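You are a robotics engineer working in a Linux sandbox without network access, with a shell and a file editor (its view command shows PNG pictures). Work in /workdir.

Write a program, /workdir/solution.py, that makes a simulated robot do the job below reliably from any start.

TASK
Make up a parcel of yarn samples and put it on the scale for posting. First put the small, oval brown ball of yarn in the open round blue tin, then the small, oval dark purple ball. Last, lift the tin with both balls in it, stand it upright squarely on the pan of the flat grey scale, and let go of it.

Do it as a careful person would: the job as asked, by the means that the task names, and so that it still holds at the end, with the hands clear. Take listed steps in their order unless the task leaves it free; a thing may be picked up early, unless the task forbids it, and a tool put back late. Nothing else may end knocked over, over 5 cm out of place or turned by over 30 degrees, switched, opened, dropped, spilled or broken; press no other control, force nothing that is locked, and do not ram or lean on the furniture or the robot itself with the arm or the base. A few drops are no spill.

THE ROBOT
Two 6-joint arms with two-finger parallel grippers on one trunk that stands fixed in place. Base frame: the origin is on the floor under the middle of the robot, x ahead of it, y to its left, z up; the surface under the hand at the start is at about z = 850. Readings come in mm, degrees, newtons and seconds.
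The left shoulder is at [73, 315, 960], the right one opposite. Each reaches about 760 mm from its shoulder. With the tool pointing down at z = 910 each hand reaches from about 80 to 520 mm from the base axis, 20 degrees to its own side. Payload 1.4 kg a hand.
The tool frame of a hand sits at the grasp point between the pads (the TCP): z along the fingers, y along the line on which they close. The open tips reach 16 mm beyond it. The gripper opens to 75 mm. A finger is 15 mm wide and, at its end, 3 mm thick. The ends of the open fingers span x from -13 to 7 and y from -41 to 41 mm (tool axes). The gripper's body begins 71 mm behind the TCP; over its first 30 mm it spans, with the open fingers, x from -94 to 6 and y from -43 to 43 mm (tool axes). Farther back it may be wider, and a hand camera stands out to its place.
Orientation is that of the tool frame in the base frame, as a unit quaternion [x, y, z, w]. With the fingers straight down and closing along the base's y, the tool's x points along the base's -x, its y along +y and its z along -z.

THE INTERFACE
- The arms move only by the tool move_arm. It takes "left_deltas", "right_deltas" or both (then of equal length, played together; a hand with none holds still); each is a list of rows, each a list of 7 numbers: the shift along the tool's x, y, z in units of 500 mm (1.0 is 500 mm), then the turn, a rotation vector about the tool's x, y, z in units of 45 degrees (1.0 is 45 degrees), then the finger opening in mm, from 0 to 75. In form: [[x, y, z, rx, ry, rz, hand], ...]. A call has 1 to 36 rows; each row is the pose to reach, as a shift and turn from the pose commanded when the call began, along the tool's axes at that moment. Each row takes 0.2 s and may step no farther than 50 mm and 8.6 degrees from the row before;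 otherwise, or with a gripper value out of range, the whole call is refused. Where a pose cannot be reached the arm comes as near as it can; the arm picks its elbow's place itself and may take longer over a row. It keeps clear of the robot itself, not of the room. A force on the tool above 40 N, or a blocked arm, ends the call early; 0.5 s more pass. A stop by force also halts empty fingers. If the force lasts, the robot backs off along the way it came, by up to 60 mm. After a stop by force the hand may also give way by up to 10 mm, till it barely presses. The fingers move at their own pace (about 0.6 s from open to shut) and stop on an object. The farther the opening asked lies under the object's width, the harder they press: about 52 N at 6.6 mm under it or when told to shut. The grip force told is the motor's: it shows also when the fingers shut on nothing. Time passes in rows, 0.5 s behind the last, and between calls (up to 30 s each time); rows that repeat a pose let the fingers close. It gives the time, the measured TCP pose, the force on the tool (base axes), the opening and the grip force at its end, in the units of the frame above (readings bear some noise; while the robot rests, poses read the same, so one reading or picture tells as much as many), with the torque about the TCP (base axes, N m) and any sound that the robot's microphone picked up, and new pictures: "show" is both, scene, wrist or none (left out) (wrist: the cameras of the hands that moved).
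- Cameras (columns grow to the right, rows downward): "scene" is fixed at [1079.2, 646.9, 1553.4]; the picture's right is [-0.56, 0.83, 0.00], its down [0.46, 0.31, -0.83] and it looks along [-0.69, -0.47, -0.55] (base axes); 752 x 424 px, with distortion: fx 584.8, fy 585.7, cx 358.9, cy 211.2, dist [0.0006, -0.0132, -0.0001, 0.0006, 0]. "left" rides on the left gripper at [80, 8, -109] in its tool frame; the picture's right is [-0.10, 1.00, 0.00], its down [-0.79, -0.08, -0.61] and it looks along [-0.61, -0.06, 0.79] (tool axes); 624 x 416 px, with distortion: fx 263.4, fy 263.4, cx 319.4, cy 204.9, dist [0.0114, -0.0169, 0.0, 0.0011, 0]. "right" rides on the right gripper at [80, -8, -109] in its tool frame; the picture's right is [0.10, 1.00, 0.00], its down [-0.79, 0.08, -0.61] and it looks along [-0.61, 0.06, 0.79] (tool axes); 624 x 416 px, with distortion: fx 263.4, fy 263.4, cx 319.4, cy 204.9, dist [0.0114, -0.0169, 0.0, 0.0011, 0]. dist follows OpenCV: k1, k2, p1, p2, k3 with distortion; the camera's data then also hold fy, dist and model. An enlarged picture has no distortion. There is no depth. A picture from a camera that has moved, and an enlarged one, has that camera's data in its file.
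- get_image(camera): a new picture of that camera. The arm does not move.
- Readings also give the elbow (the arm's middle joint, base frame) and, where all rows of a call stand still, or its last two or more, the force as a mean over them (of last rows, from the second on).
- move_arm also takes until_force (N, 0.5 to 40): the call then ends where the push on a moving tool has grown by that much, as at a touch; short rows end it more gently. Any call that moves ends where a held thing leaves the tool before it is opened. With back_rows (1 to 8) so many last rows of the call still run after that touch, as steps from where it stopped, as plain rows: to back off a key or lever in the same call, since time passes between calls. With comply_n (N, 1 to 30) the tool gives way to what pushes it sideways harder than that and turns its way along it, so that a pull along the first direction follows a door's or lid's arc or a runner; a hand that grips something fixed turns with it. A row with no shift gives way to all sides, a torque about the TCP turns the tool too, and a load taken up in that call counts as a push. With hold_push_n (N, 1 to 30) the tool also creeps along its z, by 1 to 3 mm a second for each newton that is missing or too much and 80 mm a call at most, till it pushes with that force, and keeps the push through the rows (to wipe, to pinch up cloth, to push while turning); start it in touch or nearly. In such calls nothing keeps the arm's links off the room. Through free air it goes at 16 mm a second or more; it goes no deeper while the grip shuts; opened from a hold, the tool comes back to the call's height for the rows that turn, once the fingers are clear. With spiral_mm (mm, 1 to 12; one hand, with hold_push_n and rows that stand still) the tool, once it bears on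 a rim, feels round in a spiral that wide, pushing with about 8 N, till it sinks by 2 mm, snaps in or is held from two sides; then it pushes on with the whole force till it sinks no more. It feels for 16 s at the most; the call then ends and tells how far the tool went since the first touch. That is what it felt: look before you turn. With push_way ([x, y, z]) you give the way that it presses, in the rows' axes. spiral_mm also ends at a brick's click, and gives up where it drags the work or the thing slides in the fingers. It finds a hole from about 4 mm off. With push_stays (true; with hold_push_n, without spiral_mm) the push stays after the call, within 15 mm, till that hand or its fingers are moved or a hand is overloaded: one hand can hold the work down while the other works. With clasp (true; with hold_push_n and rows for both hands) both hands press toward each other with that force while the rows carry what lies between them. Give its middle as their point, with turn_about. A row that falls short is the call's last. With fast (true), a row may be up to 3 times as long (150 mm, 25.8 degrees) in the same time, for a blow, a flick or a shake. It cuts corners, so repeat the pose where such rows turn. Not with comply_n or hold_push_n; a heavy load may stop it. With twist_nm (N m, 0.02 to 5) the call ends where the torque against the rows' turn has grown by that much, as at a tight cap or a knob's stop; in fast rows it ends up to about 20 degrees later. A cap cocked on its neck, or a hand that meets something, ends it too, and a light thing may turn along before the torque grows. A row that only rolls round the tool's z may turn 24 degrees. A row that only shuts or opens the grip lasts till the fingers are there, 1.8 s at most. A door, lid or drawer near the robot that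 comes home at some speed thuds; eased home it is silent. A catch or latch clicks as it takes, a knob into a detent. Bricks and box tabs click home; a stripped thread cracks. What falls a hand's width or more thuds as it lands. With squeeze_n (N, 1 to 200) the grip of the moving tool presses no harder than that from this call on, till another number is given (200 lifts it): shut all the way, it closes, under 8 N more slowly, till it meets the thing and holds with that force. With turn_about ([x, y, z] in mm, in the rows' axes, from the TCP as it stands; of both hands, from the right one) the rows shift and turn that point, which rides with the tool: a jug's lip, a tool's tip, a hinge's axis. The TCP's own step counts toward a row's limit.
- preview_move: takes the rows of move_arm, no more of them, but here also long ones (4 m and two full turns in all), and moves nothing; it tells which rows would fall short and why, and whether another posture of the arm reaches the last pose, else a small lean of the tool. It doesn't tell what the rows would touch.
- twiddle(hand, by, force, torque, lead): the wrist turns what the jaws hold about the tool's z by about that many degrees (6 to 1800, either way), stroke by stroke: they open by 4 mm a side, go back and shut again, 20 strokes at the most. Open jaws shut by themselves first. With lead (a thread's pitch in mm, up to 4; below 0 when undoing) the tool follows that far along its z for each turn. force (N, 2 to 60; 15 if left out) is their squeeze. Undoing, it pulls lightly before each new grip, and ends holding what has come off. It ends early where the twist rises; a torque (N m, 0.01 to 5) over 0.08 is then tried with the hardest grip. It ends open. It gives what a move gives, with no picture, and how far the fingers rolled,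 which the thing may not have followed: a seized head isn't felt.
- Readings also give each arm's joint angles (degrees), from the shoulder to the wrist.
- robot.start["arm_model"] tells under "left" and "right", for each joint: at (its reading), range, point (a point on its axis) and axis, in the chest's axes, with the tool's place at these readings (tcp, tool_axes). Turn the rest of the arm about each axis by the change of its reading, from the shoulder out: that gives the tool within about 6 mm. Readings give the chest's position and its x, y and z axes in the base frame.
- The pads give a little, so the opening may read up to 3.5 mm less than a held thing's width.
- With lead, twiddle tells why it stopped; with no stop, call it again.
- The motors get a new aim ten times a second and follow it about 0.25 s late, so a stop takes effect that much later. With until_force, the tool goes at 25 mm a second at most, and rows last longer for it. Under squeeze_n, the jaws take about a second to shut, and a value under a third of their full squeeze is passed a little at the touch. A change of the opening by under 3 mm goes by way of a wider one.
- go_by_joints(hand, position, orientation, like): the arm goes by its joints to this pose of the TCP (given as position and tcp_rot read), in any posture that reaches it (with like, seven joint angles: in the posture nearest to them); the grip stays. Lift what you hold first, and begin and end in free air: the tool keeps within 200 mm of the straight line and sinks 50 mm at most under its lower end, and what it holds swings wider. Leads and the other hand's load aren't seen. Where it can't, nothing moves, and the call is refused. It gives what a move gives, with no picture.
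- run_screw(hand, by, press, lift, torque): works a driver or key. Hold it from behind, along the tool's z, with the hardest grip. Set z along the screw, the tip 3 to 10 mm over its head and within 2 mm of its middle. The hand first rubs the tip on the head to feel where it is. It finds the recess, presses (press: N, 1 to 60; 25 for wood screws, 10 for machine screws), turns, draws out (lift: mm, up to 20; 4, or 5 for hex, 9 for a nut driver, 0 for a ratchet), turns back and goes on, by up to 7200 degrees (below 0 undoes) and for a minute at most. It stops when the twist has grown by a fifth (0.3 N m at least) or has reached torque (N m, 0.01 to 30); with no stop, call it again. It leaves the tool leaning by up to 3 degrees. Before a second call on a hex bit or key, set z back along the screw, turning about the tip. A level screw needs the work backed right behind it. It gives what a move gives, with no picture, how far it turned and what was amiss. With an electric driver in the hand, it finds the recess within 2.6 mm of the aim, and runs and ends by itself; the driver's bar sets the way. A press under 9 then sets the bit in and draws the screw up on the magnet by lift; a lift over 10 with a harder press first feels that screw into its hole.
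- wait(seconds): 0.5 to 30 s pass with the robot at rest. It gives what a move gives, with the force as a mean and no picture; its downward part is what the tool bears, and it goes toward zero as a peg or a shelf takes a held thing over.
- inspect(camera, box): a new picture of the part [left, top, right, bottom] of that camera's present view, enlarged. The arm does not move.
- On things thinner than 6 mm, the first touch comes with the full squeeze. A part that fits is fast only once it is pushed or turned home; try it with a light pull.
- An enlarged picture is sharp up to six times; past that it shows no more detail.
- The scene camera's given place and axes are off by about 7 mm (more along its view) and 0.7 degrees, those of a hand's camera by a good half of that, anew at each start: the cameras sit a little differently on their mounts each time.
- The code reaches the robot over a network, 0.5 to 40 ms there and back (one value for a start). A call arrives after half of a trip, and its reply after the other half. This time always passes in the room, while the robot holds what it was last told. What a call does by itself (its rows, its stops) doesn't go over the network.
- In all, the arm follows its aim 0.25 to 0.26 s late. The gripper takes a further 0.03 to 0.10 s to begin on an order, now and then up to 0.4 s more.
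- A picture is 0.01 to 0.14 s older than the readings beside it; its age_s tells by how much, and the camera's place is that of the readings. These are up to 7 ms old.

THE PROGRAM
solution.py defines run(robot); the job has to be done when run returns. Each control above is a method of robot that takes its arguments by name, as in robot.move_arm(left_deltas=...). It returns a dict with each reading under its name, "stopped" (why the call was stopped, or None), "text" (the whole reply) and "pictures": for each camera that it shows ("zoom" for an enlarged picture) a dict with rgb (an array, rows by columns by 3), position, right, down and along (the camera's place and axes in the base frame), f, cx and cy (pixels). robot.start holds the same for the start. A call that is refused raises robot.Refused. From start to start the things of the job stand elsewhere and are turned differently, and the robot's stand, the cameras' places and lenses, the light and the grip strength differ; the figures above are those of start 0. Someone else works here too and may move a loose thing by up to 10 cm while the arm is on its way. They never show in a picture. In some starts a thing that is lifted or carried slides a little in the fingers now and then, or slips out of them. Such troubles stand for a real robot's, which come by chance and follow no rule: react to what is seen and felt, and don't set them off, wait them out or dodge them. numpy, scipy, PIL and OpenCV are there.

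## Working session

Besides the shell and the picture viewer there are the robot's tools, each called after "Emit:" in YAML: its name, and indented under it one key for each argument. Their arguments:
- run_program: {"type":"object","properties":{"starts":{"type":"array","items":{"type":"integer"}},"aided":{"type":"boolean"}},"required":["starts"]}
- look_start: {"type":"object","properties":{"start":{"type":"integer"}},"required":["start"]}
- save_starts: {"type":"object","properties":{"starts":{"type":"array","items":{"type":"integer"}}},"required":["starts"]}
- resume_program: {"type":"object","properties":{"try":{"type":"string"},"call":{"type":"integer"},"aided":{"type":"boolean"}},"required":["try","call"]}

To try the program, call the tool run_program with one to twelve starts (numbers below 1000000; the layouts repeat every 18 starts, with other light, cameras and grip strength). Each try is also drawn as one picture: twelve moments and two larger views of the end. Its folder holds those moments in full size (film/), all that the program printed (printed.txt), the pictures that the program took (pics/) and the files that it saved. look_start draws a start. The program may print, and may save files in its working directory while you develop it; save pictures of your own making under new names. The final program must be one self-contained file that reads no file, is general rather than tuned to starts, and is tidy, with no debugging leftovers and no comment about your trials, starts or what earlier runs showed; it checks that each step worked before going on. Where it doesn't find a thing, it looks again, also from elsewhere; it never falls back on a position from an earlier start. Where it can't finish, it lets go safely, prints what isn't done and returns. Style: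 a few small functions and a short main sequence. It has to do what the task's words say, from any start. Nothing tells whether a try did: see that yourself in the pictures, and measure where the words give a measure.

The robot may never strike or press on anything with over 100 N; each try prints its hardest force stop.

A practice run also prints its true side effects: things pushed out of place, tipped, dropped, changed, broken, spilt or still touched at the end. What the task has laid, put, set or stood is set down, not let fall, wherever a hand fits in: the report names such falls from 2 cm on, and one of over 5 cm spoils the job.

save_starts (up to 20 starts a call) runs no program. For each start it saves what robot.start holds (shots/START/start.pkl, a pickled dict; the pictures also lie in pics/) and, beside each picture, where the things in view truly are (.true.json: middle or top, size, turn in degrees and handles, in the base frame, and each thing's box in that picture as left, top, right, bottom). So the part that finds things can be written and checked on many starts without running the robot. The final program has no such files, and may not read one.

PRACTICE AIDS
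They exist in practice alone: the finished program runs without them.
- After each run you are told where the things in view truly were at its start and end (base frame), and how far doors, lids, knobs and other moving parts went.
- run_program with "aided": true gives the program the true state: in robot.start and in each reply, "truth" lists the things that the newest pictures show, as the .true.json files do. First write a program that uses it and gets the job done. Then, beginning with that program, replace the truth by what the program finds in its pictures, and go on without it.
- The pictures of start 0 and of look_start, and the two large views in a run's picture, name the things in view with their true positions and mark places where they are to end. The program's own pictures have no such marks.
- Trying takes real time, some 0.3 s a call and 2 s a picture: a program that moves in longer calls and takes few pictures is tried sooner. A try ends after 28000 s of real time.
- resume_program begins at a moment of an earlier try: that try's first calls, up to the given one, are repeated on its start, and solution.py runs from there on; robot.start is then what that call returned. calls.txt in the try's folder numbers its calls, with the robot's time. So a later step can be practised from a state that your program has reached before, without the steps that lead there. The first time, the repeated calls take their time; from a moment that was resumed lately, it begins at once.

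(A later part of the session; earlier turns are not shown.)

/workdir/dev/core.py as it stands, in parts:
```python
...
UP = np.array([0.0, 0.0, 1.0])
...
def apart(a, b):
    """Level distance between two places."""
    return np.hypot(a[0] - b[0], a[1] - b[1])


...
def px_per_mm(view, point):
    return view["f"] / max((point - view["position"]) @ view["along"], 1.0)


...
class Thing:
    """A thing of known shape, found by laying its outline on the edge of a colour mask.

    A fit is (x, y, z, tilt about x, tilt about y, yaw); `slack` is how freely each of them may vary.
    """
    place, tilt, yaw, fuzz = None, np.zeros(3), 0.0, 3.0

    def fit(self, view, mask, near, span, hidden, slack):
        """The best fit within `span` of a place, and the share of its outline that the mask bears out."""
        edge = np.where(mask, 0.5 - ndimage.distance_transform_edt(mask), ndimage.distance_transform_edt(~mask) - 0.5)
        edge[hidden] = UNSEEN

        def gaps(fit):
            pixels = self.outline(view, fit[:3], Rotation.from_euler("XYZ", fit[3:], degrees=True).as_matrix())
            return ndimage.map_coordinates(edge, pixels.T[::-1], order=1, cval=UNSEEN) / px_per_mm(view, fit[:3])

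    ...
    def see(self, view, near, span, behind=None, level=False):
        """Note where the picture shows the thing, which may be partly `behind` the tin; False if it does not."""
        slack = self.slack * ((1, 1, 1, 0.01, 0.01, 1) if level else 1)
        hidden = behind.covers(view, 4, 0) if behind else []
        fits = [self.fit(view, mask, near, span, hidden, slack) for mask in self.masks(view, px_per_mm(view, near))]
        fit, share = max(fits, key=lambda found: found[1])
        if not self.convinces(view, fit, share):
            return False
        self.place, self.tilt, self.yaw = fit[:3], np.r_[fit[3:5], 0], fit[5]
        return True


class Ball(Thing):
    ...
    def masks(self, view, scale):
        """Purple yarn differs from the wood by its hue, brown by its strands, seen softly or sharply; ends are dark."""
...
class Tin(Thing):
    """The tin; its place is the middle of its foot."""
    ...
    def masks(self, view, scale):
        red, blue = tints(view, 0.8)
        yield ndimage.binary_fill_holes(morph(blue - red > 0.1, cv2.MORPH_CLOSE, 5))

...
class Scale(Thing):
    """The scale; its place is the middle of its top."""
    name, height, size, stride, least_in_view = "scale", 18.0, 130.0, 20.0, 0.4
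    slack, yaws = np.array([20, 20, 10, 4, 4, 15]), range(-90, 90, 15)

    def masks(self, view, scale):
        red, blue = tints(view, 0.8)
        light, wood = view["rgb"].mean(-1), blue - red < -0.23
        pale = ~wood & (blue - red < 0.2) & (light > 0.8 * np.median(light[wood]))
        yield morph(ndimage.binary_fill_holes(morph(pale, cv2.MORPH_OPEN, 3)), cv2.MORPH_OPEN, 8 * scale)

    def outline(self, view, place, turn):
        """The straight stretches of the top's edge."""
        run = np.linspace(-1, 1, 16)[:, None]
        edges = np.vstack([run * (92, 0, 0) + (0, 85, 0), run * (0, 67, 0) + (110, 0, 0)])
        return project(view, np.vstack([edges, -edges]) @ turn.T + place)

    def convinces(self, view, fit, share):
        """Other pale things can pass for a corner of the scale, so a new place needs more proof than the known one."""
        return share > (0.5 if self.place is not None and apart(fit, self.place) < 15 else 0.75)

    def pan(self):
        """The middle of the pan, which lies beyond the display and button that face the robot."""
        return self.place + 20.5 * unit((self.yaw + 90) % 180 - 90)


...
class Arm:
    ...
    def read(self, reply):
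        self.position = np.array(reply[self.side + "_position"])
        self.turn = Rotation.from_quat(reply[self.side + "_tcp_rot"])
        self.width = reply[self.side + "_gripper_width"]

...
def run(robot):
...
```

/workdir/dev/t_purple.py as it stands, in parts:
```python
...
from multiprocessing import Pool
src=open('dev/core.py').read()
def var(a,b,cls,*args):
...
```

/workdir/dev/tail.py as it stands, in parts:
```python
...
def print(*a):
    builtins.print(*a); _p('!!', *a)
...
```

```bash
cd /workdir && cp dev/core.py dev/core_v5.py && python - <<'E'
s=open('dev/core.py').read()
def rep(a,b):
    global s
    assert s.count(a)==1,a; s=s.replace(a,b)
rep('''    A fit is (x, y, z, tilt about x, tilt about y, yaw); `slack` is how freely each of them may vary.
    """
    place, tilt, yaw, fuzz = None, np.zeros(3), 0.0, 3.0
''','''    A fit is (x, y, z, tilt about x, tilt about y, yaw); `slack` is how freely each of them may vary.
    The search starts from each of the `yaws` and, as the camera's place is inexact, from each of the `lifts`.
    """
    place, tilt, yaw, fuzz, lifts = None, np.zeros(3), 0.0, 3.0, [0]
''')
rep('''        fits = [self.fit(view, mask, near, span, hidden, slack) for mask in self.masks(view, px_per_mm(view, near))]
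''','''        fits = [self.fit(view, mask, near + lift * UP, span, hidden, slack)
                for mask, lift in product(self.masks(view, px_per_mm(view, near)), self.lifts)]
''')
rep('''    slack, yaws = np.array([20, 20, 10, 4, 4, 15]), range(-90, 90, 15)
''','''    slack, yaws, lifts = np.array([20, 20, 10, 4, 4, 15]), range(-90, 90, 15), [0, 18, -18]
''')
rep('''apart(fit, self.place) < 15 else 0.75)''','''apart(fit, self.place) < 15 else 0.82)''')
open('dev/core.py','w').write(s)
E
cat > dev/t_scale2.py <<'E'
import sys,pickle,glob,time; sys.path.insert(0,'dev')
from core import *
from multiprocessing import Pool
PAN={}
def job(run):
    cv2.setNumThreads(1)
    L=pickle.load(open(run+'/log2.pkl','rb'))[:60]; out=[]; tinp=None
    good=[e['fits'][0]['pose'] for e in L if e.get('fits') and e['fits'][0]['name']=='scale' and e['fits'][0]['share']>.9]
    T=next((e['truth']['yarn scale']['centre'] for e in L if 'yarn scale' in e['truth']),good[-1] if good else None)
    for i,e in enumerate(L):
        if e['tag']=='sweep': near,span=np.r_[e['near'][:2],868],100 if e['cam']=='scene' else 90
        elif e.get('fits'):
            f=e['fits'][0]
            if f['name']=='tin' and f['share']>.6: tinp=f['pose'][:3]; tincam=e['cam']
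            if f['name']!='scale': continue
            near,span=f['near'],f['span']
        else: continue
        s=Scale(); t=None; got=[]
        if tinp is not None and tincam=='right' and apart(tinp,near)<250: t=Tin(); t.place=tinp
        s.convinces=lambda v,f,sh:got.append((f,sh))
        s.see(e['view'],near,span,t); f,sh=got[0]
        out.append((f'{run[5:]}#{i}',e['cam']=='scene',round(float(sh),2),round(apart(f,T)),bool(np.abs(near[:2]-T[:2]).max()<span-25 and e['tag']!='sweep'),f.round().astype(int).tolist(),np.round(e['fits'][0]['pose']).astype(int).tolist() if e.get('fits') else None))
    return out
if __name__=='__main__':
    runs=sorted(r for g in sys.argv[1:] for r in glob.glob('runs/'+g))
    with Pool() as p: R=sum(p.map(job,runs,1),[])
    for sc in (True,False):
        a=[r for r in R if r[1]==sc]; print('scene' if sc else 'hand',len(a))
        print(' weakest true',[(r[0],r[2],r[3]) for r in sorted((r for r in a if r[4]),key=lambda r:r[2])[:6]])
        print(' strongest false',[(r[0],r[2],r[3]) for r in sorted((r for r in a if r[3]>45),key=lambda r:-r[2])[:6]])
        print(' changed',[(r[0],r[2],r[5],r[6]) for r in a if r[4] and r[6] and apart(r[5],r[6])>4][:8])
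E
ls -d runs/012*; (OMP_NUM_THREADS=1 timeout 575 python dev/t_scale2.py '01[456]*' '011_start25')
```

```text
runs/012_start37
runs/012_start38
runs/012_start39
runs/012_start40
runs/012_start41
runs/012_start42
runs/012_start43
runs/012_start45
scene 102
 weakest true [('015_start129#20', 0.88, 9), ('011_start25#17', 1.0, 5), ('014_start100#23', 1.0, 13), ('014_start106#23', 1.0, 17), ('014_start111#21', 1.0, 15), ('015_start107#23', 1.0, 7)]
 strongest false [('016_start133#26', 0.62, 195), ('016_start133#32', 0.61, 580), ('016_start133#35', 0.61, 898), ('016_start133#24', 0.57, 196), ('015_start117#20', 0.48, 176), ('016_start130#18', 0.47, 197)]
 changed []
hand 153
 weakest true [('011_start25#18', 0.94, 15), ('016_start133#21', 0.94, 5), ('014_start103#21', 0.95, 8), ('014_start109#20', 0.95, 7), ('014_start109#21', 0.95, 4), ('015_start115#23', 0.95, 7)]
 strongest false [('016_start133#38', 0.52, 214), ('016_start133#36', 0.38, 212)]
 changed [('016_start133#18', 0.97, [502, -254, 890, 0, -5, -2], [543, -253, 886, 2, 3, 3]), ('016_start133#21', 0.94, [502, -255, 890, 0, -5, -2], [559, -250, 880, 2, 4, 3])]
```

```bash
cd /workdir && OMP_NUM_THREADS=1 timeout 575 python dev/t_scale2.py '012*'
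```

```text
scene 120
 weakest true []
 strongest false [('012_start37#13', 0.7, 597), ('012_start43#10', 0.62, 223), ('012_start38#12', 0.59, 484), ('012_start38#13', 0.59, 520), ('012_start37#12', 0.53, 553), ('012_start43#11', 0.52, 378)]
 changed []
hand 88
 weakest true []
 strongest false [('012_start40#19', 0.66, 529), ('012_start40#18', 0.62, 610), ('012_start45#18', 0.61, 584), ('012_start38#18', 0.59, 594), ('012_start38#19', 0.59, 494), ('012_start39#18', 0.58, 497)]
 changed []
```

```bash
cd /workdir && cp dev/core.py solution.py && python -c "import ast;ast.parse(open('solution.py').read())" && awk 'length>120' solution.py | wc -l && wc -l solution.py && grep -n "open(\|pickle\|truth\|print(" solution.py; python -m pyflakes solution.py 2>&1 | head
```

```text
0
629 solution.py
526:        print(trouble)
610:            print(trouble)
625:            print("Not done:", "; ".join(steps))
python3.13: No module named pyflakes
```

Emit:
run_program:
  starts: [200,201,202,203,204,205,206,207,208,209,210,211]
  aided: false

```text
start 200: the program ran to its end; ended at 239 s after 133 calls; force stops 0; side effects: none; picture: runs/017_start200/film.png
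truly, at the start (base frame, mm): walnut yarn ball middle [485.0, 200.0, 869.0], turned -90.0 degrees; sample tin middle [468.0, -29.0, 895.0], turned 96.0 degrees; damson yarn ball middle [603.0, 200.0, 869.0], turned -90.0 degrees; yarn scale pan top [558.0, -250.0, 868.0], turned -90.0 degrees; yarn scale tare button middle [454.0, -305.0, 869.0], slid to -0.0 (shut 0.0, open 2.0); yarn scale middle [540.0, -250.0, 859.0], turned -90.0 degrees; lint roller middle [702.0, -449.0, 876.0], turned 0.0 degrees; wad of wool waste middle [395.0, -605.0, 857.0], turned 10.0 degrees; wad of wool waste middle [510.0, -615.0, 857.0], turned -90.0 degrees; wad of wool waste middle [450.0, -635.0, 857.0], turned -40.0 degrees; navy yarn ball middle [706.0, 126.0, 873.0], turned -173.0 degrees; lint roller drum middle [758.0, -449.0, 876.0], turned to -0.0 degrees (shut 0.0, open 360.0); rust yarn cop middle [635.0, 625.0, 876.0], turned 83.0 degrees; maroon yarn cop middle [799.0, 427.0, 873.0], turned -6.0 degrees
truly, at the end (base frame, mm): walnut yarn ball middle [585.0, -247.0, 891.0], turned -158.0 degrees; sample tin middle [556.0, -252.0, 913.0], turned 67.0 degrees; damson yarn ball middle [530.0, -264.0, 891.0], turned -156.0 degrees; wad of wool waste middle [395.0, -605.0, 857.0], turned 10.0 degrees; wad of wool waste middle [450.0, -635.0, 857.0], turned -40.0 degrees; yarn scale tare button middle [454.0, -305.0, 869.0], slid to -0.0 (shut 0.0, open 2.0); wad of wool waste middle [510.0, -615.0, 857.0], turned -90.0 degrees; yarn scale middle [540.0, -250.0, 859.0], turned -90.0 degrees
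truly, parts that move: yarn scale tare button slides from 0 (shut) to 2 (open) mm: -0 at the start, -0 to -0 on the way, -0 at the end; lint roller drum turns from 0 (shut) to 360 (open) degrees: -0 at the start, -0 to -0 on the way, -0 at the end

start 201: the program ran to its end; ended at 214 s after 108 calls; force stops 0; side effects: none; picture: runs/017_start201/film.png
truly, at the start (base frame, mm): walnut yarn ball middle [585.0, 200.0, 869.0], turned -90.0 degrees; sample tin middle [509.0, 58.0, 895.0], turned 0.0 degrees; damson yarn ball middle [703.0, 200.0, 869.0], turned -90.0 degrees; yarn scale pan top [658.0, -250.0, 868.0], turned -90.0 degrees; yarn scale tare button middle [554.0, -305.0, 869.0], slid to -0.0 (shut 0.0, open 2.0); yarn scale middle [640.0, -250.0, 859.0], turned -90.0 degrees; wad of wool waste middle [495.0, -605.0, 857.0], turned 10.0 degrees; wad of wool waste middle [550.0, -635.0, 857.0], turned -40.0 degrees; wad of wool waste middle [610.0, -615.0, 857.0], turned -90.0 degrees; lint roller middle [802.0, -449.0, 876.0], turned 0.0 degrees; navy yarn ball middle [806.0, 126.0, 873.0], turned -173.0 degrees
truly, at the end (base frame, mm): walnut yarn ball middle [681.0, -257.0, 891.0], turned -154.0 degrees; sample tin middle [656.0, -250.0, 913.0], turned -31.0 degrees; damson yarn ball middle [625.0, -269.0, 891.0], turned 28.0 degrees; wad of wool waste middle [495.0, -605.0, 857.0], turned 10.0 degrees; wad of wool waste middle [550.0, -635.0, 857.0], turned -40.0 degrees; yarn scale tare button middle [554.0, -305.0, 869.0], slid to -0.0 (shut 0.0, open 2.0)
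truly, parts that move: yarn scale tare button slides from 0 (shut) to 2 (open) mm: -0 at the start, -0 to -0 on the way, -0 at the end; lint roller drum turns from 0 (shut) to 360 (open) degrees: -0 at the start, -0 to -0 on the way, -0 at the end

start 202: the program ran to its end; ended at 197 s after 105 calls; force stops 0; side effects: none; picture: runs/017_start202/film.png
truly, at the start (base frame, mm): walnut yarn ball middle [485.0, 200.0, 869.0], turned -90.0 degrees; sample tin middle [510.0, 37.0, 895.0], turned 159.0 degrees; damson yarn ball middle [603.0, 200.0, 869.0], turned -90.0 degrees; yarn scale pan top [558.0, -250.0, 868.0], turned -90.0 degrees; yarn scale tare button middle [454.0, -305.0, 869.0], slid to -0.0 (shut 0.0, open 2.0); yarn scale middle [540.0, -250.0, 859.0], turned -90.0 degrees; lint roller middle [702.0, -449.0, 876.0], turned 0.0 degrees; wad of wool waste middle [395.0, -605.0, 857.0], turned 10.0 degrees; wad of wool waste middle [510.0, -615.0, 857.0], turned -90.0 degrees; wad of wool waste middle [450.0, -635.0, 857.0], turned -40.0 degrees; navy yarn ball middle [706.0, 126.0, 873.0], turned -173.0 degrees; lint roller drum middle [758.0, -449.0, 876.0], turned to -0.0 degrees (shut 0.0, open 360.0); rust yarn cop middle [635.0, 625.0, 876.0], turned 83.0 degrees; maroon yarn cop middle [799.0, 427.0, 873.0], turned -6.0 degrees
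truly, at the end (base frame, mm): walnut yarn ball middle [597.0, -241.0, 891.0], turned -149.0 degrees; sample tin middle [558.0, -251.0, 913.0], turned 130.0 degrees; damson yarn ball middle [537.0, -265.0, 891.0], turned 31.0 degrees; yarn scale pan top [558.0, -250.0, 868.0], turned -90.0 degrees; wad of wool waste middle [395.0, -605.0, 857.0], turned 10.0 degrees; wad of wool waste middle [450.0, -635.0, 857.0], turned -40.0 degrees; yarn scale tare button middle [454.0, -305.0, 869.0], slid to -0.0 (shut 0.0, open 2.0); wad of wool waste middle [510.0, -615.0, 857.0], turned -90.0 degrees
truly, parts that move: yarn scale tare button slides from 0 (shut) to 2 (open) mm: -0 at the start, -0 to -0 on the way, -0 at the end; lint roller drum turns from 0 (shut) to 360 (open) degrees: -0 at the start, -0 to -0 on the way, -0 at the end

start 203: the program ran to its end; ended at 198 s after 105 calls; force stops 0; side effects: none; picture: runs/017_start203/film.png
truly, at the start (base frame, mm): walnut yarn ball middle [485.0, 200.0, 869.0], turned -90.0 degrees; sample tin middle [543.0, 42.0, 895.0], turned 54.0 degrees; damson yarn ball middle [603.0, 200.0, 869.0], turned -90.0 degrees; yarn scale pan top [558.0, -250.0, 868.0], turned -90.0 degrees; yarn scale tare button middle [454.0, -305.0, 869.0], slid to -0.0 (shut 0.0, open 2.0); yarn scale middle [540.0, -250.0, 859.0], turned -90.0 degrees; lint roller middle [702.0, -449.0, 876.0], turned 0.0 degrees; wad of wool waste middle [395.0, -605.0, 857.0], turned 10.0 degrees; wad of wool waste middle [510.0, -615.0, 857.0], turned -90.0 degrees; wad of wool waste middle [450.0, -635.0, 857.0], turned -40.0 degrees; navy yarn ball middle [706.0, 126.0, 873.0], turned -173.0 degrees; lint roller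 drum middle [758.0, -449.0, 876.0], turned to -0.0 degrees (shut 0.0, open 360.0); rust yarn cop middle [635.0, 625.0, 876.0], turned 83.0 degrees; maroon yarn cop middle [799.0, 427.0, 873.0], turned -6.0 degrees
truly, at the end (base frame, mm): walnut yarn ball middle [584.0, -249.0, 891.0], turned -155.0 degrees; sample tin middle [554.0, -251.0, 913.0], turned 23.0 degrees; damson yarn ball middle [528.0, -266.0, 891.0], turned -148.0 degrees; yarn scale pan top [558.0, -250.0, 868.0], turned -90.0 degrees; wad of wool waste middle [395.0, -605.0, 857.0], turned 10.0 degrees; wad of wool waste middle [450.0, -635.0, 857.0], turned -40.0 degrees; yarn scale tare button middle [454.0, -305.0, 869.0], slid to -0.0 (shut 0.0, open 2.0); wad of wool waste middle [510.0, -615.0, 857.0], turned -90.0 degrees; yarn scale middle [540.0, -250.0, 859.0], turned -90.0 degrees
truly, parts that move: yarn scale tare button slides from 0 (shut) to 2 (open) mm: -0 at the start, -0 to -0 on the way, -0 at the end; lint roller drum turns from 0 (shut) to 360 (open) degrees: -0 at the start, -0 to -0 on the way, -0 at the end

start 204: the program ran to its end; ended at 225 s after 121 calls; force stops 0; side effects: none; picture: runs/017_start204/film.png
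truly, at the start (base frame, mm): walnut yarn ball middle [535.0, 250.0, 869.0], turned -90.0 degrees; sample tin middle [476.0, 29.0, 895.0], turned 160.0 degrees; damson yarn ball middle [653.0, 250.0, 869.0], turned -90.0 degrees; yarn scale pan top [608.0, -200.0, 868.0], turned -90.0 degrees; yarn scale tare button middle [504.0, -255.0, 869.0], slid to -0.0 (shut 0.0, open 2.0); yarn scale middle [590.0, -200.0, 859.0], turned -90.0 degrees; wad of wool waste middle [445.0, -555.0, 857.0], turned 10.0 degrees; wad of wool waste middle [500.0, -585.0, 857.0], turned -40.0 degrees; wad of wool waste middle [560.0, -565.0, 857.0], turned -90.0 degrees; lint roller middle [752.0, -399.0, 876.0], turned 0.0 degrees; navy yarn ball middle [756.0, 176.0, 873.0], turned -173.0 degrees; lint roller drum middle [808.0, -399.0, 876.0], turned to -0.0 degrees (shut 0.0, open 360.0)
truly, at the end (base frame, mm): walnut yarn ball middle [637.0, -180.0, 891.0], turned -136.0 degrees; sample tin middle [605.0, -199.0, 913.0], turned 137.0 degrees; damson yarn ball middle [589.0, -211.0, 892.0], turned 41.0 degrees; yarn scale pan top [608.0, -200.0, 868.0], turned -90.0 degrees; wad of wool waste middle [445.0, -555.0, 857.0], turned 10.0 degrees; wad of wool waste middle [500.0, -585.0, 857.0], turned -40.0 degrees; wad of wool waste middle [560.0, -565.0, 857.0], turned -90.0 degrees; yarn scale tare button middle [504.0, -255.0, 869.0], slid to -0.0 (shut 0.0, open 2.0)
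truly, parts that move: yarn scale tare button slides from 0 (shut) to 2 (open) mm: -0 at the start, -0 to -0 on the way, -0 at the end; lint roller drum turns from 0 (shut) to 360 (open) degrees: -0 at the start, -0 to -0 on the way, -0 at the end

start 205: the program ran to its end; ended at 231 s after 125 calls; force stops 0; side effects: none; picture: runs/017_start205/film.png
truly, at the start (base frame, mm): walnut yarn ball middle [435.0, 200.0, 869.0], turned -90.0 degrees; sample tin middle [480.0, -15.0, 895.0], turned -93.0 degrees; damson yarn ball middle [553.0, 200.0, 869.0], turned -90.0 degrees; yarn scale pan top [508.0, -250.0, 868.0], turned -90.0 degrees; yarn scale tare button middle [404.0, -305.0, 869.0], slid to -0.0 (shut 0.0, open 2.0); yarn scale middle [490.0, -250.0, 859.0], turned -90.0 degrees; wad of wool waste middle [345.0, -605.0, 857.0], turned 10.0 degrees; navy yarn ball middle [656.0, 126.0, 873.0], turned -173.0 degrees; lint roller middle [652.0, -449.0, 876.0], turned 0.0 degrees; wad of wool waste middle [400.0, -635.0, 857.0], turned -40.0 degrees; wad of wool waste middle [460.0, -615.0, 857.0], turned -90.0 degrees; rust yarn cop middle [585.0, 625.0, 876.0], turned 83.0 degrees; maroon yarn cop middle [749.0, 427.0, 873.0], turned -6.0 degrees; silver marl yarn cop middle [788.0, 140.0, 914.0], turned 83.0 degrees; denim heather yarn cop middle [755.0, 85.0, 875.0], turned -70.0 degrees; lint roller drum middle [708.0, -449.0, 876.0], turned to -0.0 degrees (shut 0.0, open 360.0)
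truly, at the end (base frame, mm): walnut yarn ball middle [547.0, -263.0, 891.0], turned -162.0 degrees; sample tin middle [512.0, -252.0, 913.0], turned -125.0 degrees; damson yarn ball middle [516.0, -295.0, 891.0], turned 25.0 degrees; wad of wool waste middle [345.0, -605.0, 857.0], turned 10.0 degrees; wad of wool waste middle [400.0, -635.0, 857.0], turned -40.0 degrees; yarn scale tare button middle [404.0, -305.0, 869.0], slid to -0.0 (shut 0.0, open 2.0); wad of wool waste middle [460.0, -615.0, 857.0], turned -90.0 degrees; yarn scale middle [490.0, -250.0, 859.0], turned -90.0 degrees; lint roller middle [652.0, -449.0, 876.0], turned 0.0 degrees; rust yarn cop middle [585.0, 625.0, 876.0], turned 83.0 degrees; empty paper tube middle [550.0, -740.0, 864.0], turned 90.0 degrees
truly, parts that move: yarn scale tare button slides from 0 (shut) to 2 (open) mm: -0 at the start, -0 to -0 on the way, -0 at the end; lint roller drum turns from 0 (shut) to 360 (open) degrees: -0 at the start, -0 to -0 on the way, -0 at the end

start 206: the program ran to its end; ended at 210 s after 114 calls; force stops 0; side effects: none; picture: runs/017_start206/film.png
truly, at the start (base frame, mm): walnut yarn ball middle [485.0, 250.0, 869.0], turned -90.0 degrees; sample tin middle [442.0, 31.0, 895.0], turned 130.0 degrees; damson yarn ball middle [603.0, 250.0, 869.0], turned -90.0 degrees; yarn scale pan top [558.0, -200.0, 868.0], turned -90.0 degrees; yarn scale tare button middle [454.0, -255.0, 869.0], slid to -0.0 (shut 0.0, open 2.0); yarn scale middle [540.0, -200.0, 859.0], turned -90.0 degrees; wad of wool waste middle [395.0, -555.0, 857.0], turned 10.0 degrees; lint roller middle [702.0, -399.0, 876.0], turned 0.0 degrees; wad of wool waste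 middle [510.0, -565.0, 857.0], turned -90.0 degrees; navy yarn ball middle [706.0, 176.0, 873.0], turned -173.0 degrees; lint roller drum middle [758.0, -399.0, 876.0], turned to -0.0 degrees (shut 0.0, open 360.0); empty paper tube middle [600.0, -690.0, 864.0], turned 90.0 degrees; maroon yarn cop middle [799.0, 477.0, 873.0], turned -6.0 degrees; rust yarn cop middle [635.0, 675.0, 876.0], turned 83.0 degrees
truly, at the end (base frame, mm): walnut yarn ball middle [589.0, -186.0, 892.0], turned -142.0 degrees; sample tin middle [558.0, -197.0, 913.0], turned 110.0 degrees; damson yarn ball middle [541.0, -213.0, 891.0], turned 37.0 degrees; yarn scale pan top [558.0, -200.0, 868.0], turned -90.0 degrees; wad of wool waste middle [395.0, -555.0, 857.0], turned 10.0 degrees; wad of wool waste middle [450.0, -585.0, 857.0], turned -40.0 degrees; wad of wool waste middle [510.0, -565.0, 857.0], turned -90.0 degrees; yarn scale tare button middle [454.0, -255.0, 869.0], slid to -0.0 (shut 0.0, open 2.0)
truly, parts that move: yarn scale tare button slides from 0 (shut) to 2 (open) mm: -0 at the start, -0 to -0 on the way, -0 at the end; lint roller drum turns from 0 (shut) to 360 (open) degrees: -0 at the start, -0 to -0 on the way, -0 at the end

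start 207: the program ran to its end; ended at 205 s after 109 calls; force stops 0; side effects: none; picture: runs/017_start207/film.png
truly, at the start (base frame, mm): walnut yarn ball middle [435.0, 150.0, 869.0], turned -90.0 degrees; sample tin middle [500.0, -64.0, 895.0], turned -80.0 degrees; damson yarn ball middle [553.0, 150.0, 869.0], turned -90.0 degrees; yarn scale pan top [508.0, -300.0, 868.0], turned -90.0 degrees; yarn scale tare button middle [404.0, -355.0, 869.0], slid to -0.0 (shut 0.0, open 2.0); yarn scale middle [490.0, -300.0, 859.0], turned -90.0 degrees; rust yarn cop middle [585.0, 575.0, 876.0], turned 83.0 degrees; navy yarn ball middle [656.0, 76.0, 873.0], turned -173.0 degrees; wad of wool waste middle [345.0, -655.0, 857.0], turned 10.0 degrees; maroon yarn cop middle [749.0, 377.0, 873.0], turned -6.0 degrees; lint roller middle [652.0, -499.0, 876.0], turned 0.0 degrees; wad of wool waste middle [400.0, -685.0, 857.0], turned -40.0 degrees; wad of wool waste middle [460.0, -665.0, 857.0], turned -90.0 degrees; silver marl yarn cop middle [788.0, 90.0, 914.0], turned 83.0 degrees; denim heather yarn cop middle [755.0, 35.0, 875.0], turned -70.0 degrees; lint roller drum middle [708.0, -499.0, 876.0], turned to -0.0 degrees (shut 0.0, open 360.0)
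truly, at the end (base frame, mm): walnut yarn ball middle [541.0, -293.0, 891.0], turned -164.0 degrees; sample tin middle [508.0, -299.0, 913.0], turned -108.0 degrees; damson yarn ball middle [490.0, -309.0, 891.0], turned -157.0 degrees; wad of wool waste middle [345.0, -655.0, 857.0], turned 10.0 degrees; yarn scale tare button middle [404.0, -355.0, 869.0], slid to -0.0 (shut 0.0, open 2.0); wad of wool waste middle [400.0, -685.0, 857.0], turned -40.0 degrees; wad of wool waste middle [460.0, -665.0, 857.0], turned -90.0 degrees; yarn scale middle [490.0, -300.0, 859.0], turned -90.0 degrees; rust yarn cop middle [585.0, 575.0, 876.0], turned 83.0 degrees; lint roller middle [652.0, -499.0, 876.0], turned 0.0 degrees
truly, parts that move: yarn scale tare button slides from 0 (shut) to 2 (open) mm: -0 at the start, -0 to -0 on the way, -0 at the end; lint roller drum turns from 0 (shut) to 360 (open) degrees: -0 at the start, -0 to -0 on the way, -0 at the end

start 208: the program ran to its end; ended at 238 s after 126 calls; force stops 0; side effects: none; picture: runs/017_start208/film.png
truly, at the start (base frame, mm): walnut yarn ball middle [585.0, 200.0, 869.0], turned -90.0 degrees; sample tin middle [499.0, -3.0, 895.0], turned 95.0 degrees; damson yarn ball middle [703.0, 200.0, 869.0], turned -90.0 degrees; yarn scale pan top [658.0, -250.0, 868.0], turned -90.0 degrees; yarn scale tare button middle [554.0, -305.0, 869.0], slid to -0.0 (shut 0.0, open 2.0); yarn scale middle [640.0, -250.0, 859.0], turned -90.0 degrees; wad of wool waste middle [495.0, -605.0, 857.0], turned 10.0 degrees; wad of wool waste middle [550.0, -635.0, 857.0], turned -40.0 degrees; wad of wool waste middle [610.0, -615.0, 857.0], turned -90.0 degrees; lint roller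 middle [802.0, -449.0, 876.0], turned 0.0 degrees; navy yarn ball middle [806.0, 126.0, 873.0], turned -173.0 degrees
truly, at the end (base frame, mm): walnut yarn ball middle [676.0, -238.0, 891.0], turned -161.0 degrees; sample tin middle [657.0, -248.0, 913.0], turned 61.0 degrees; damson yarn ball middle [629.0, -259.0, 891.0], turned 14.0 degrees; wad of wool waste middle [495.0, -605.0, 857.0], turned 10.0 degrees; wad of wool waste middle [550.0, -635.0, 857.0], turned -40.0 degrees; yarn scale tare button middle [554.0, -305.0, 869.0], slid to -0.0 (shut 0.0, open 2.0); wad of wool waste middle [610.0, -615.0, 857.0], turned -90.0 degrees
truly, parts that move: yarn scale tare button slides from 0 (shut) to 2 (open) mm: -0 at the start, -0 to -0 on the way, -0 at the end; lint roller drum turns from 0 (shut) to 360 (open) degrees: -0 at the start, -0 to -0 on the way, -0 at the end

start 209: the program ran to its end; ended at 243 s after 138 calls; force stops 0; side effects: none; picture: runs/017_start209/film.png
truly, at the start (base frame, mm): walnut yarn ball middle [435.0, 250.0, 869.0], turned -90.0 degrees; sample tin middle [470.0, 34.0, 895.0], turned -88.0 degrees; damson yarn ball middle [553.0, 250.0, 869.0], turned -90.0 degrees; yarn scale pan top [508.0, -200.0, 868.0], turned -90.0 degrees; yarn scale tare button middle [404.0, -255.0, 869.0], slid to -0.0 (shut 0.0, open 2.0); yarn scale middle [490.0, -200.0, 859.0], turned -90.0 degrees; wad of wool waste middle [345.0, -555.0, 857.0], turned 10.0 degrees; wad of wool waste middle [400.0, -585.0, 857.0], turned -40.0 degrees; wad of wool waste middle [460.0, -565.0, 857.0], turned -90.0 degrees; lint roller middle [652.0, -399.0, 876.0], turned 0.0 degrees; navy yarn ball middle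 [656.0, 176.0, 873.0], turned -173.0 degrees; lint roller drum middle [708.0, -399.0, 876.0], turned to -0.0 degrees (shut 0.0, open 360.0)
truly, at the end (base frame, mm): walnut yarn ball middle [536.0, -205.0, 892.0], turned -152.0 degrees; sample tin middle [507.0, -205.0, 913.0], turned -114.0 degrees; damson yarn ball middle [482.0, -224.0, 892.0], turned 28.0 degrees; yarn scale pan top [508.0, -200.0, 868.0], turned -90.0 degrees; wad of wool waste middle [345.0, -555.0, 857.0], turned 10.0 degrees; wad of wool waste middle [400.0, -585.0, 857.0], turned -40.0 degrees; wad of wool waste middle [460.0, -565.0, 857.0], turned -90.0 degrees; yarn scale tare button middle [404.0, -255.0, 869.0], slid to -0.0 (shut 0.0, open 2.0); empty paper tube middle [550.0, -690.0, 864.0], turned 90.0 degrees; rust yarn cop middle [585.0, 675.0, 876.0], turned 83.0 degrees
truly, parts that move: yarn scale tare button slides from 0 (shut) to 2 (open) mm: -0 at the start, -0 to -0 on the way, -0 at the end; lint roller drum turns from 0 (shut) to 360 (open) degrees: -0 at the start, -0 to -0 on the way, -0 at the end

start 210: the program ran to its end; ended at 232 s after 122 calls; force stops 0; side effects: none; picture: runs/017_start210/film.png
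truly, at the start (base frame, mm): walnut yarn ball middle [485.0, 200.0, 869.0], turned -90.0 degrees; sample tin middle [414.0, -40.0, 895.0], turned 161.0 degrees; damson yarn ball middle [603.0, 200.0, 869.0], turned -90.0 degrees; yarn scale pan top [558.0, -250.0, 868.0], turned -90.0 degrees; yarn scale tare button middle [454.0, -305.0, 869.0], slid to -0.0 (shut 0.0, open 2.0); yarn scale middle [540.0, -250.0, 859.0], turned -90.0 degrees; lint roller middle [702.0, -449.0, 876.0], turned 0.0 degrees; wad of wool waste middle [395.0, -605.0, 857.0], turned 10.0 degrees; wad of wool waste middle [510.0, -615.0, 857.0], turned -90.0 degrees; wad of wool waste middle [450.0, -635.0, 857.0], turned -40.0 degrees; navy yarn ball middle [706.0, 126.0, 873.0], turned -173.0 degrees; lint roller drum middle [758.0, -449.0, 876.0], turned to -0.0 degrees (shut 0.0, open 360.0); rust yarn cop middle [635.0, 625.0, 876.0], turned 83.0 degrees; maroon yarn cop middle [799.0, 427.0, 873.0], turned -6.0 degrees
truly, at the end (base frame, mm): walnut yarn ball middle [573.0, -235.0, 891.0], turned -135.0 degrees; sample tin middle [558.0, -248.0, 913.0], turned 148.0 degrees; damson yarn ball middle [527.0, -265.0, 891.0], turned -150.0 degrees; yarn scale pan top [558.0, -250.0, 868.0], turned -90.0 degrees; wad of wool waste middle [395.0, -605.0, 857.0], turned 10.0 degrees; wad of wool waste middle [450.0, -635.0, 857.0], turned -40.0 degrees; yarn scale tare button middle [454.0, -305.0, 869.0], slid to -0.0 (shut 0.0, open 2.0); wad of wool waste middle [510.0, -615.0, 857.0], turned -90.0 degrees
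truly, parts that move: yarn scale tare button slides from 0 (shut) to 2 (open) mm: -0 at the start, -0 to -0 on the way, -0 at the end; lint roller drum turns from 0 (shut) to 360 (open) degrees: -0 at the start, -0 to -0 on the way, -0 at the end

start 211: the program ran to its end; ended at 220 s after 122 calls; force stops 0; side effects: none; picture: runs/017_start211/film.png
truly, at the start (base frame, mm): walnut yarn ball middle [485.0, 200.0, 869.0], turned -90.0 degrees; sample tin middle [502.0, 34.0, 895.0], turned -16.0 degrees; damson yarn ball middle [603.0, 200.0, 869.0], turned -90.0 degrees; yarn scale pan top [558.0, -250.0, 868.0], turned -90.0 degrees; yarn scale tare button middle [454.0, -305.0, 869.0], slid to -0.0 (shut 0.0, open 2.0); yarn scale middle [540.0, -250.0, 859.0], turned -90.0 degrees; lint roller middle [702.0, -449.0, 876.0], turned 0.0 degrees; wad of wool waste middle [395.0, -605.0, 857.0], turned 10.0 degrees; wad of wool waste middle [510.0, -615.0, 857.0], turned -90.0 degrees; wad of wool waste middle [450.0, -635.0, 857.0], turned -40.0 degrees; navy yarn ball middle [706.0, 126.0, 873.0], turned -173.0 degrees; lint roller drum middle [758.0, -449.0, 876.0], turned to -0.0 degrees (shut 0.0, open 360.0); rust yarn cop middle [635.0, 625.0, 876.0], turned 83.0 degrees; maroon yarn cop middle [799.0, 427.0, 873.0], turned -6.0 degrees
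truly, at the end (base frame, mm): walnut yarn ball middle [600.0, -243.0, 891.0], turned -150.0 degrees; sample tin middle [560.0, -249.0, 913.0], turned -45.0 degrees; damson yarn ball middle [539.0, -264.0, 891.0], turned 32.0 degrees; yarn scale pan top [558.0, -250.0, 868.0], turned -90.0 degrees; wad of wool waste middle [395.0, -605.0, 857.0], turned 10.0 degrees; wad of wool waste middle [450.0, -635.0, 857.0], turned -40.0 degrees; yarn scale tare button middle [454.0, -305.0, 869.0], slid to -0.0 (shut 0.0, open 2.0); wad of wool waste middle [510.0, -615.0, 857.0], turned -90.0 degrees; yarn scale middle [540.0, -250.0, 859.0], turned -90.0 degrees
truly, parts that move: yarn scale tare button slides from 0 (shut) to 2 (open) mm: -0 at the start, -0 to -0 on the way, -0 at the end; lint roller drum turns from 0 (shut) to 360 (open) degrees: -0 at the start, -0 to -0 on the way, -0 at the end
```

```bash
cd /workdir && for d in runs/017*; do echo "$d: $(cat $d/printed.txt | tr '\n' '|') pushes: $(grep -c hold_push $d/calls.txt)"; done; sed -n 1,6p runs/017_start209/calls.txt | cut -c1-260
```

```text
runs/017_start200:  pushes: 0
runs/017_start201:  pushes: 0
runs/017_start202:  pushes: 0
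runs/017_start203:  pushes: 0
runs/017_start204:  pushes: 0
runs/017_start205:  pushes: 0
runs/017_start206:  pushes: 0
runs/017_start207:  pushes: 0
runs/017_start208:  pushes: 0
runs/017_start209:  pushes: 0
runs/017_start210:  pushes: 0
runs/017_start211:  pushes: 0
1 2.0 s move_arm
2 3.4 s move_arm
3 6.9 s move_arm
4 8.8 s move_arm
5 10.1 s move_arm
6 13.6 s move_arm
```

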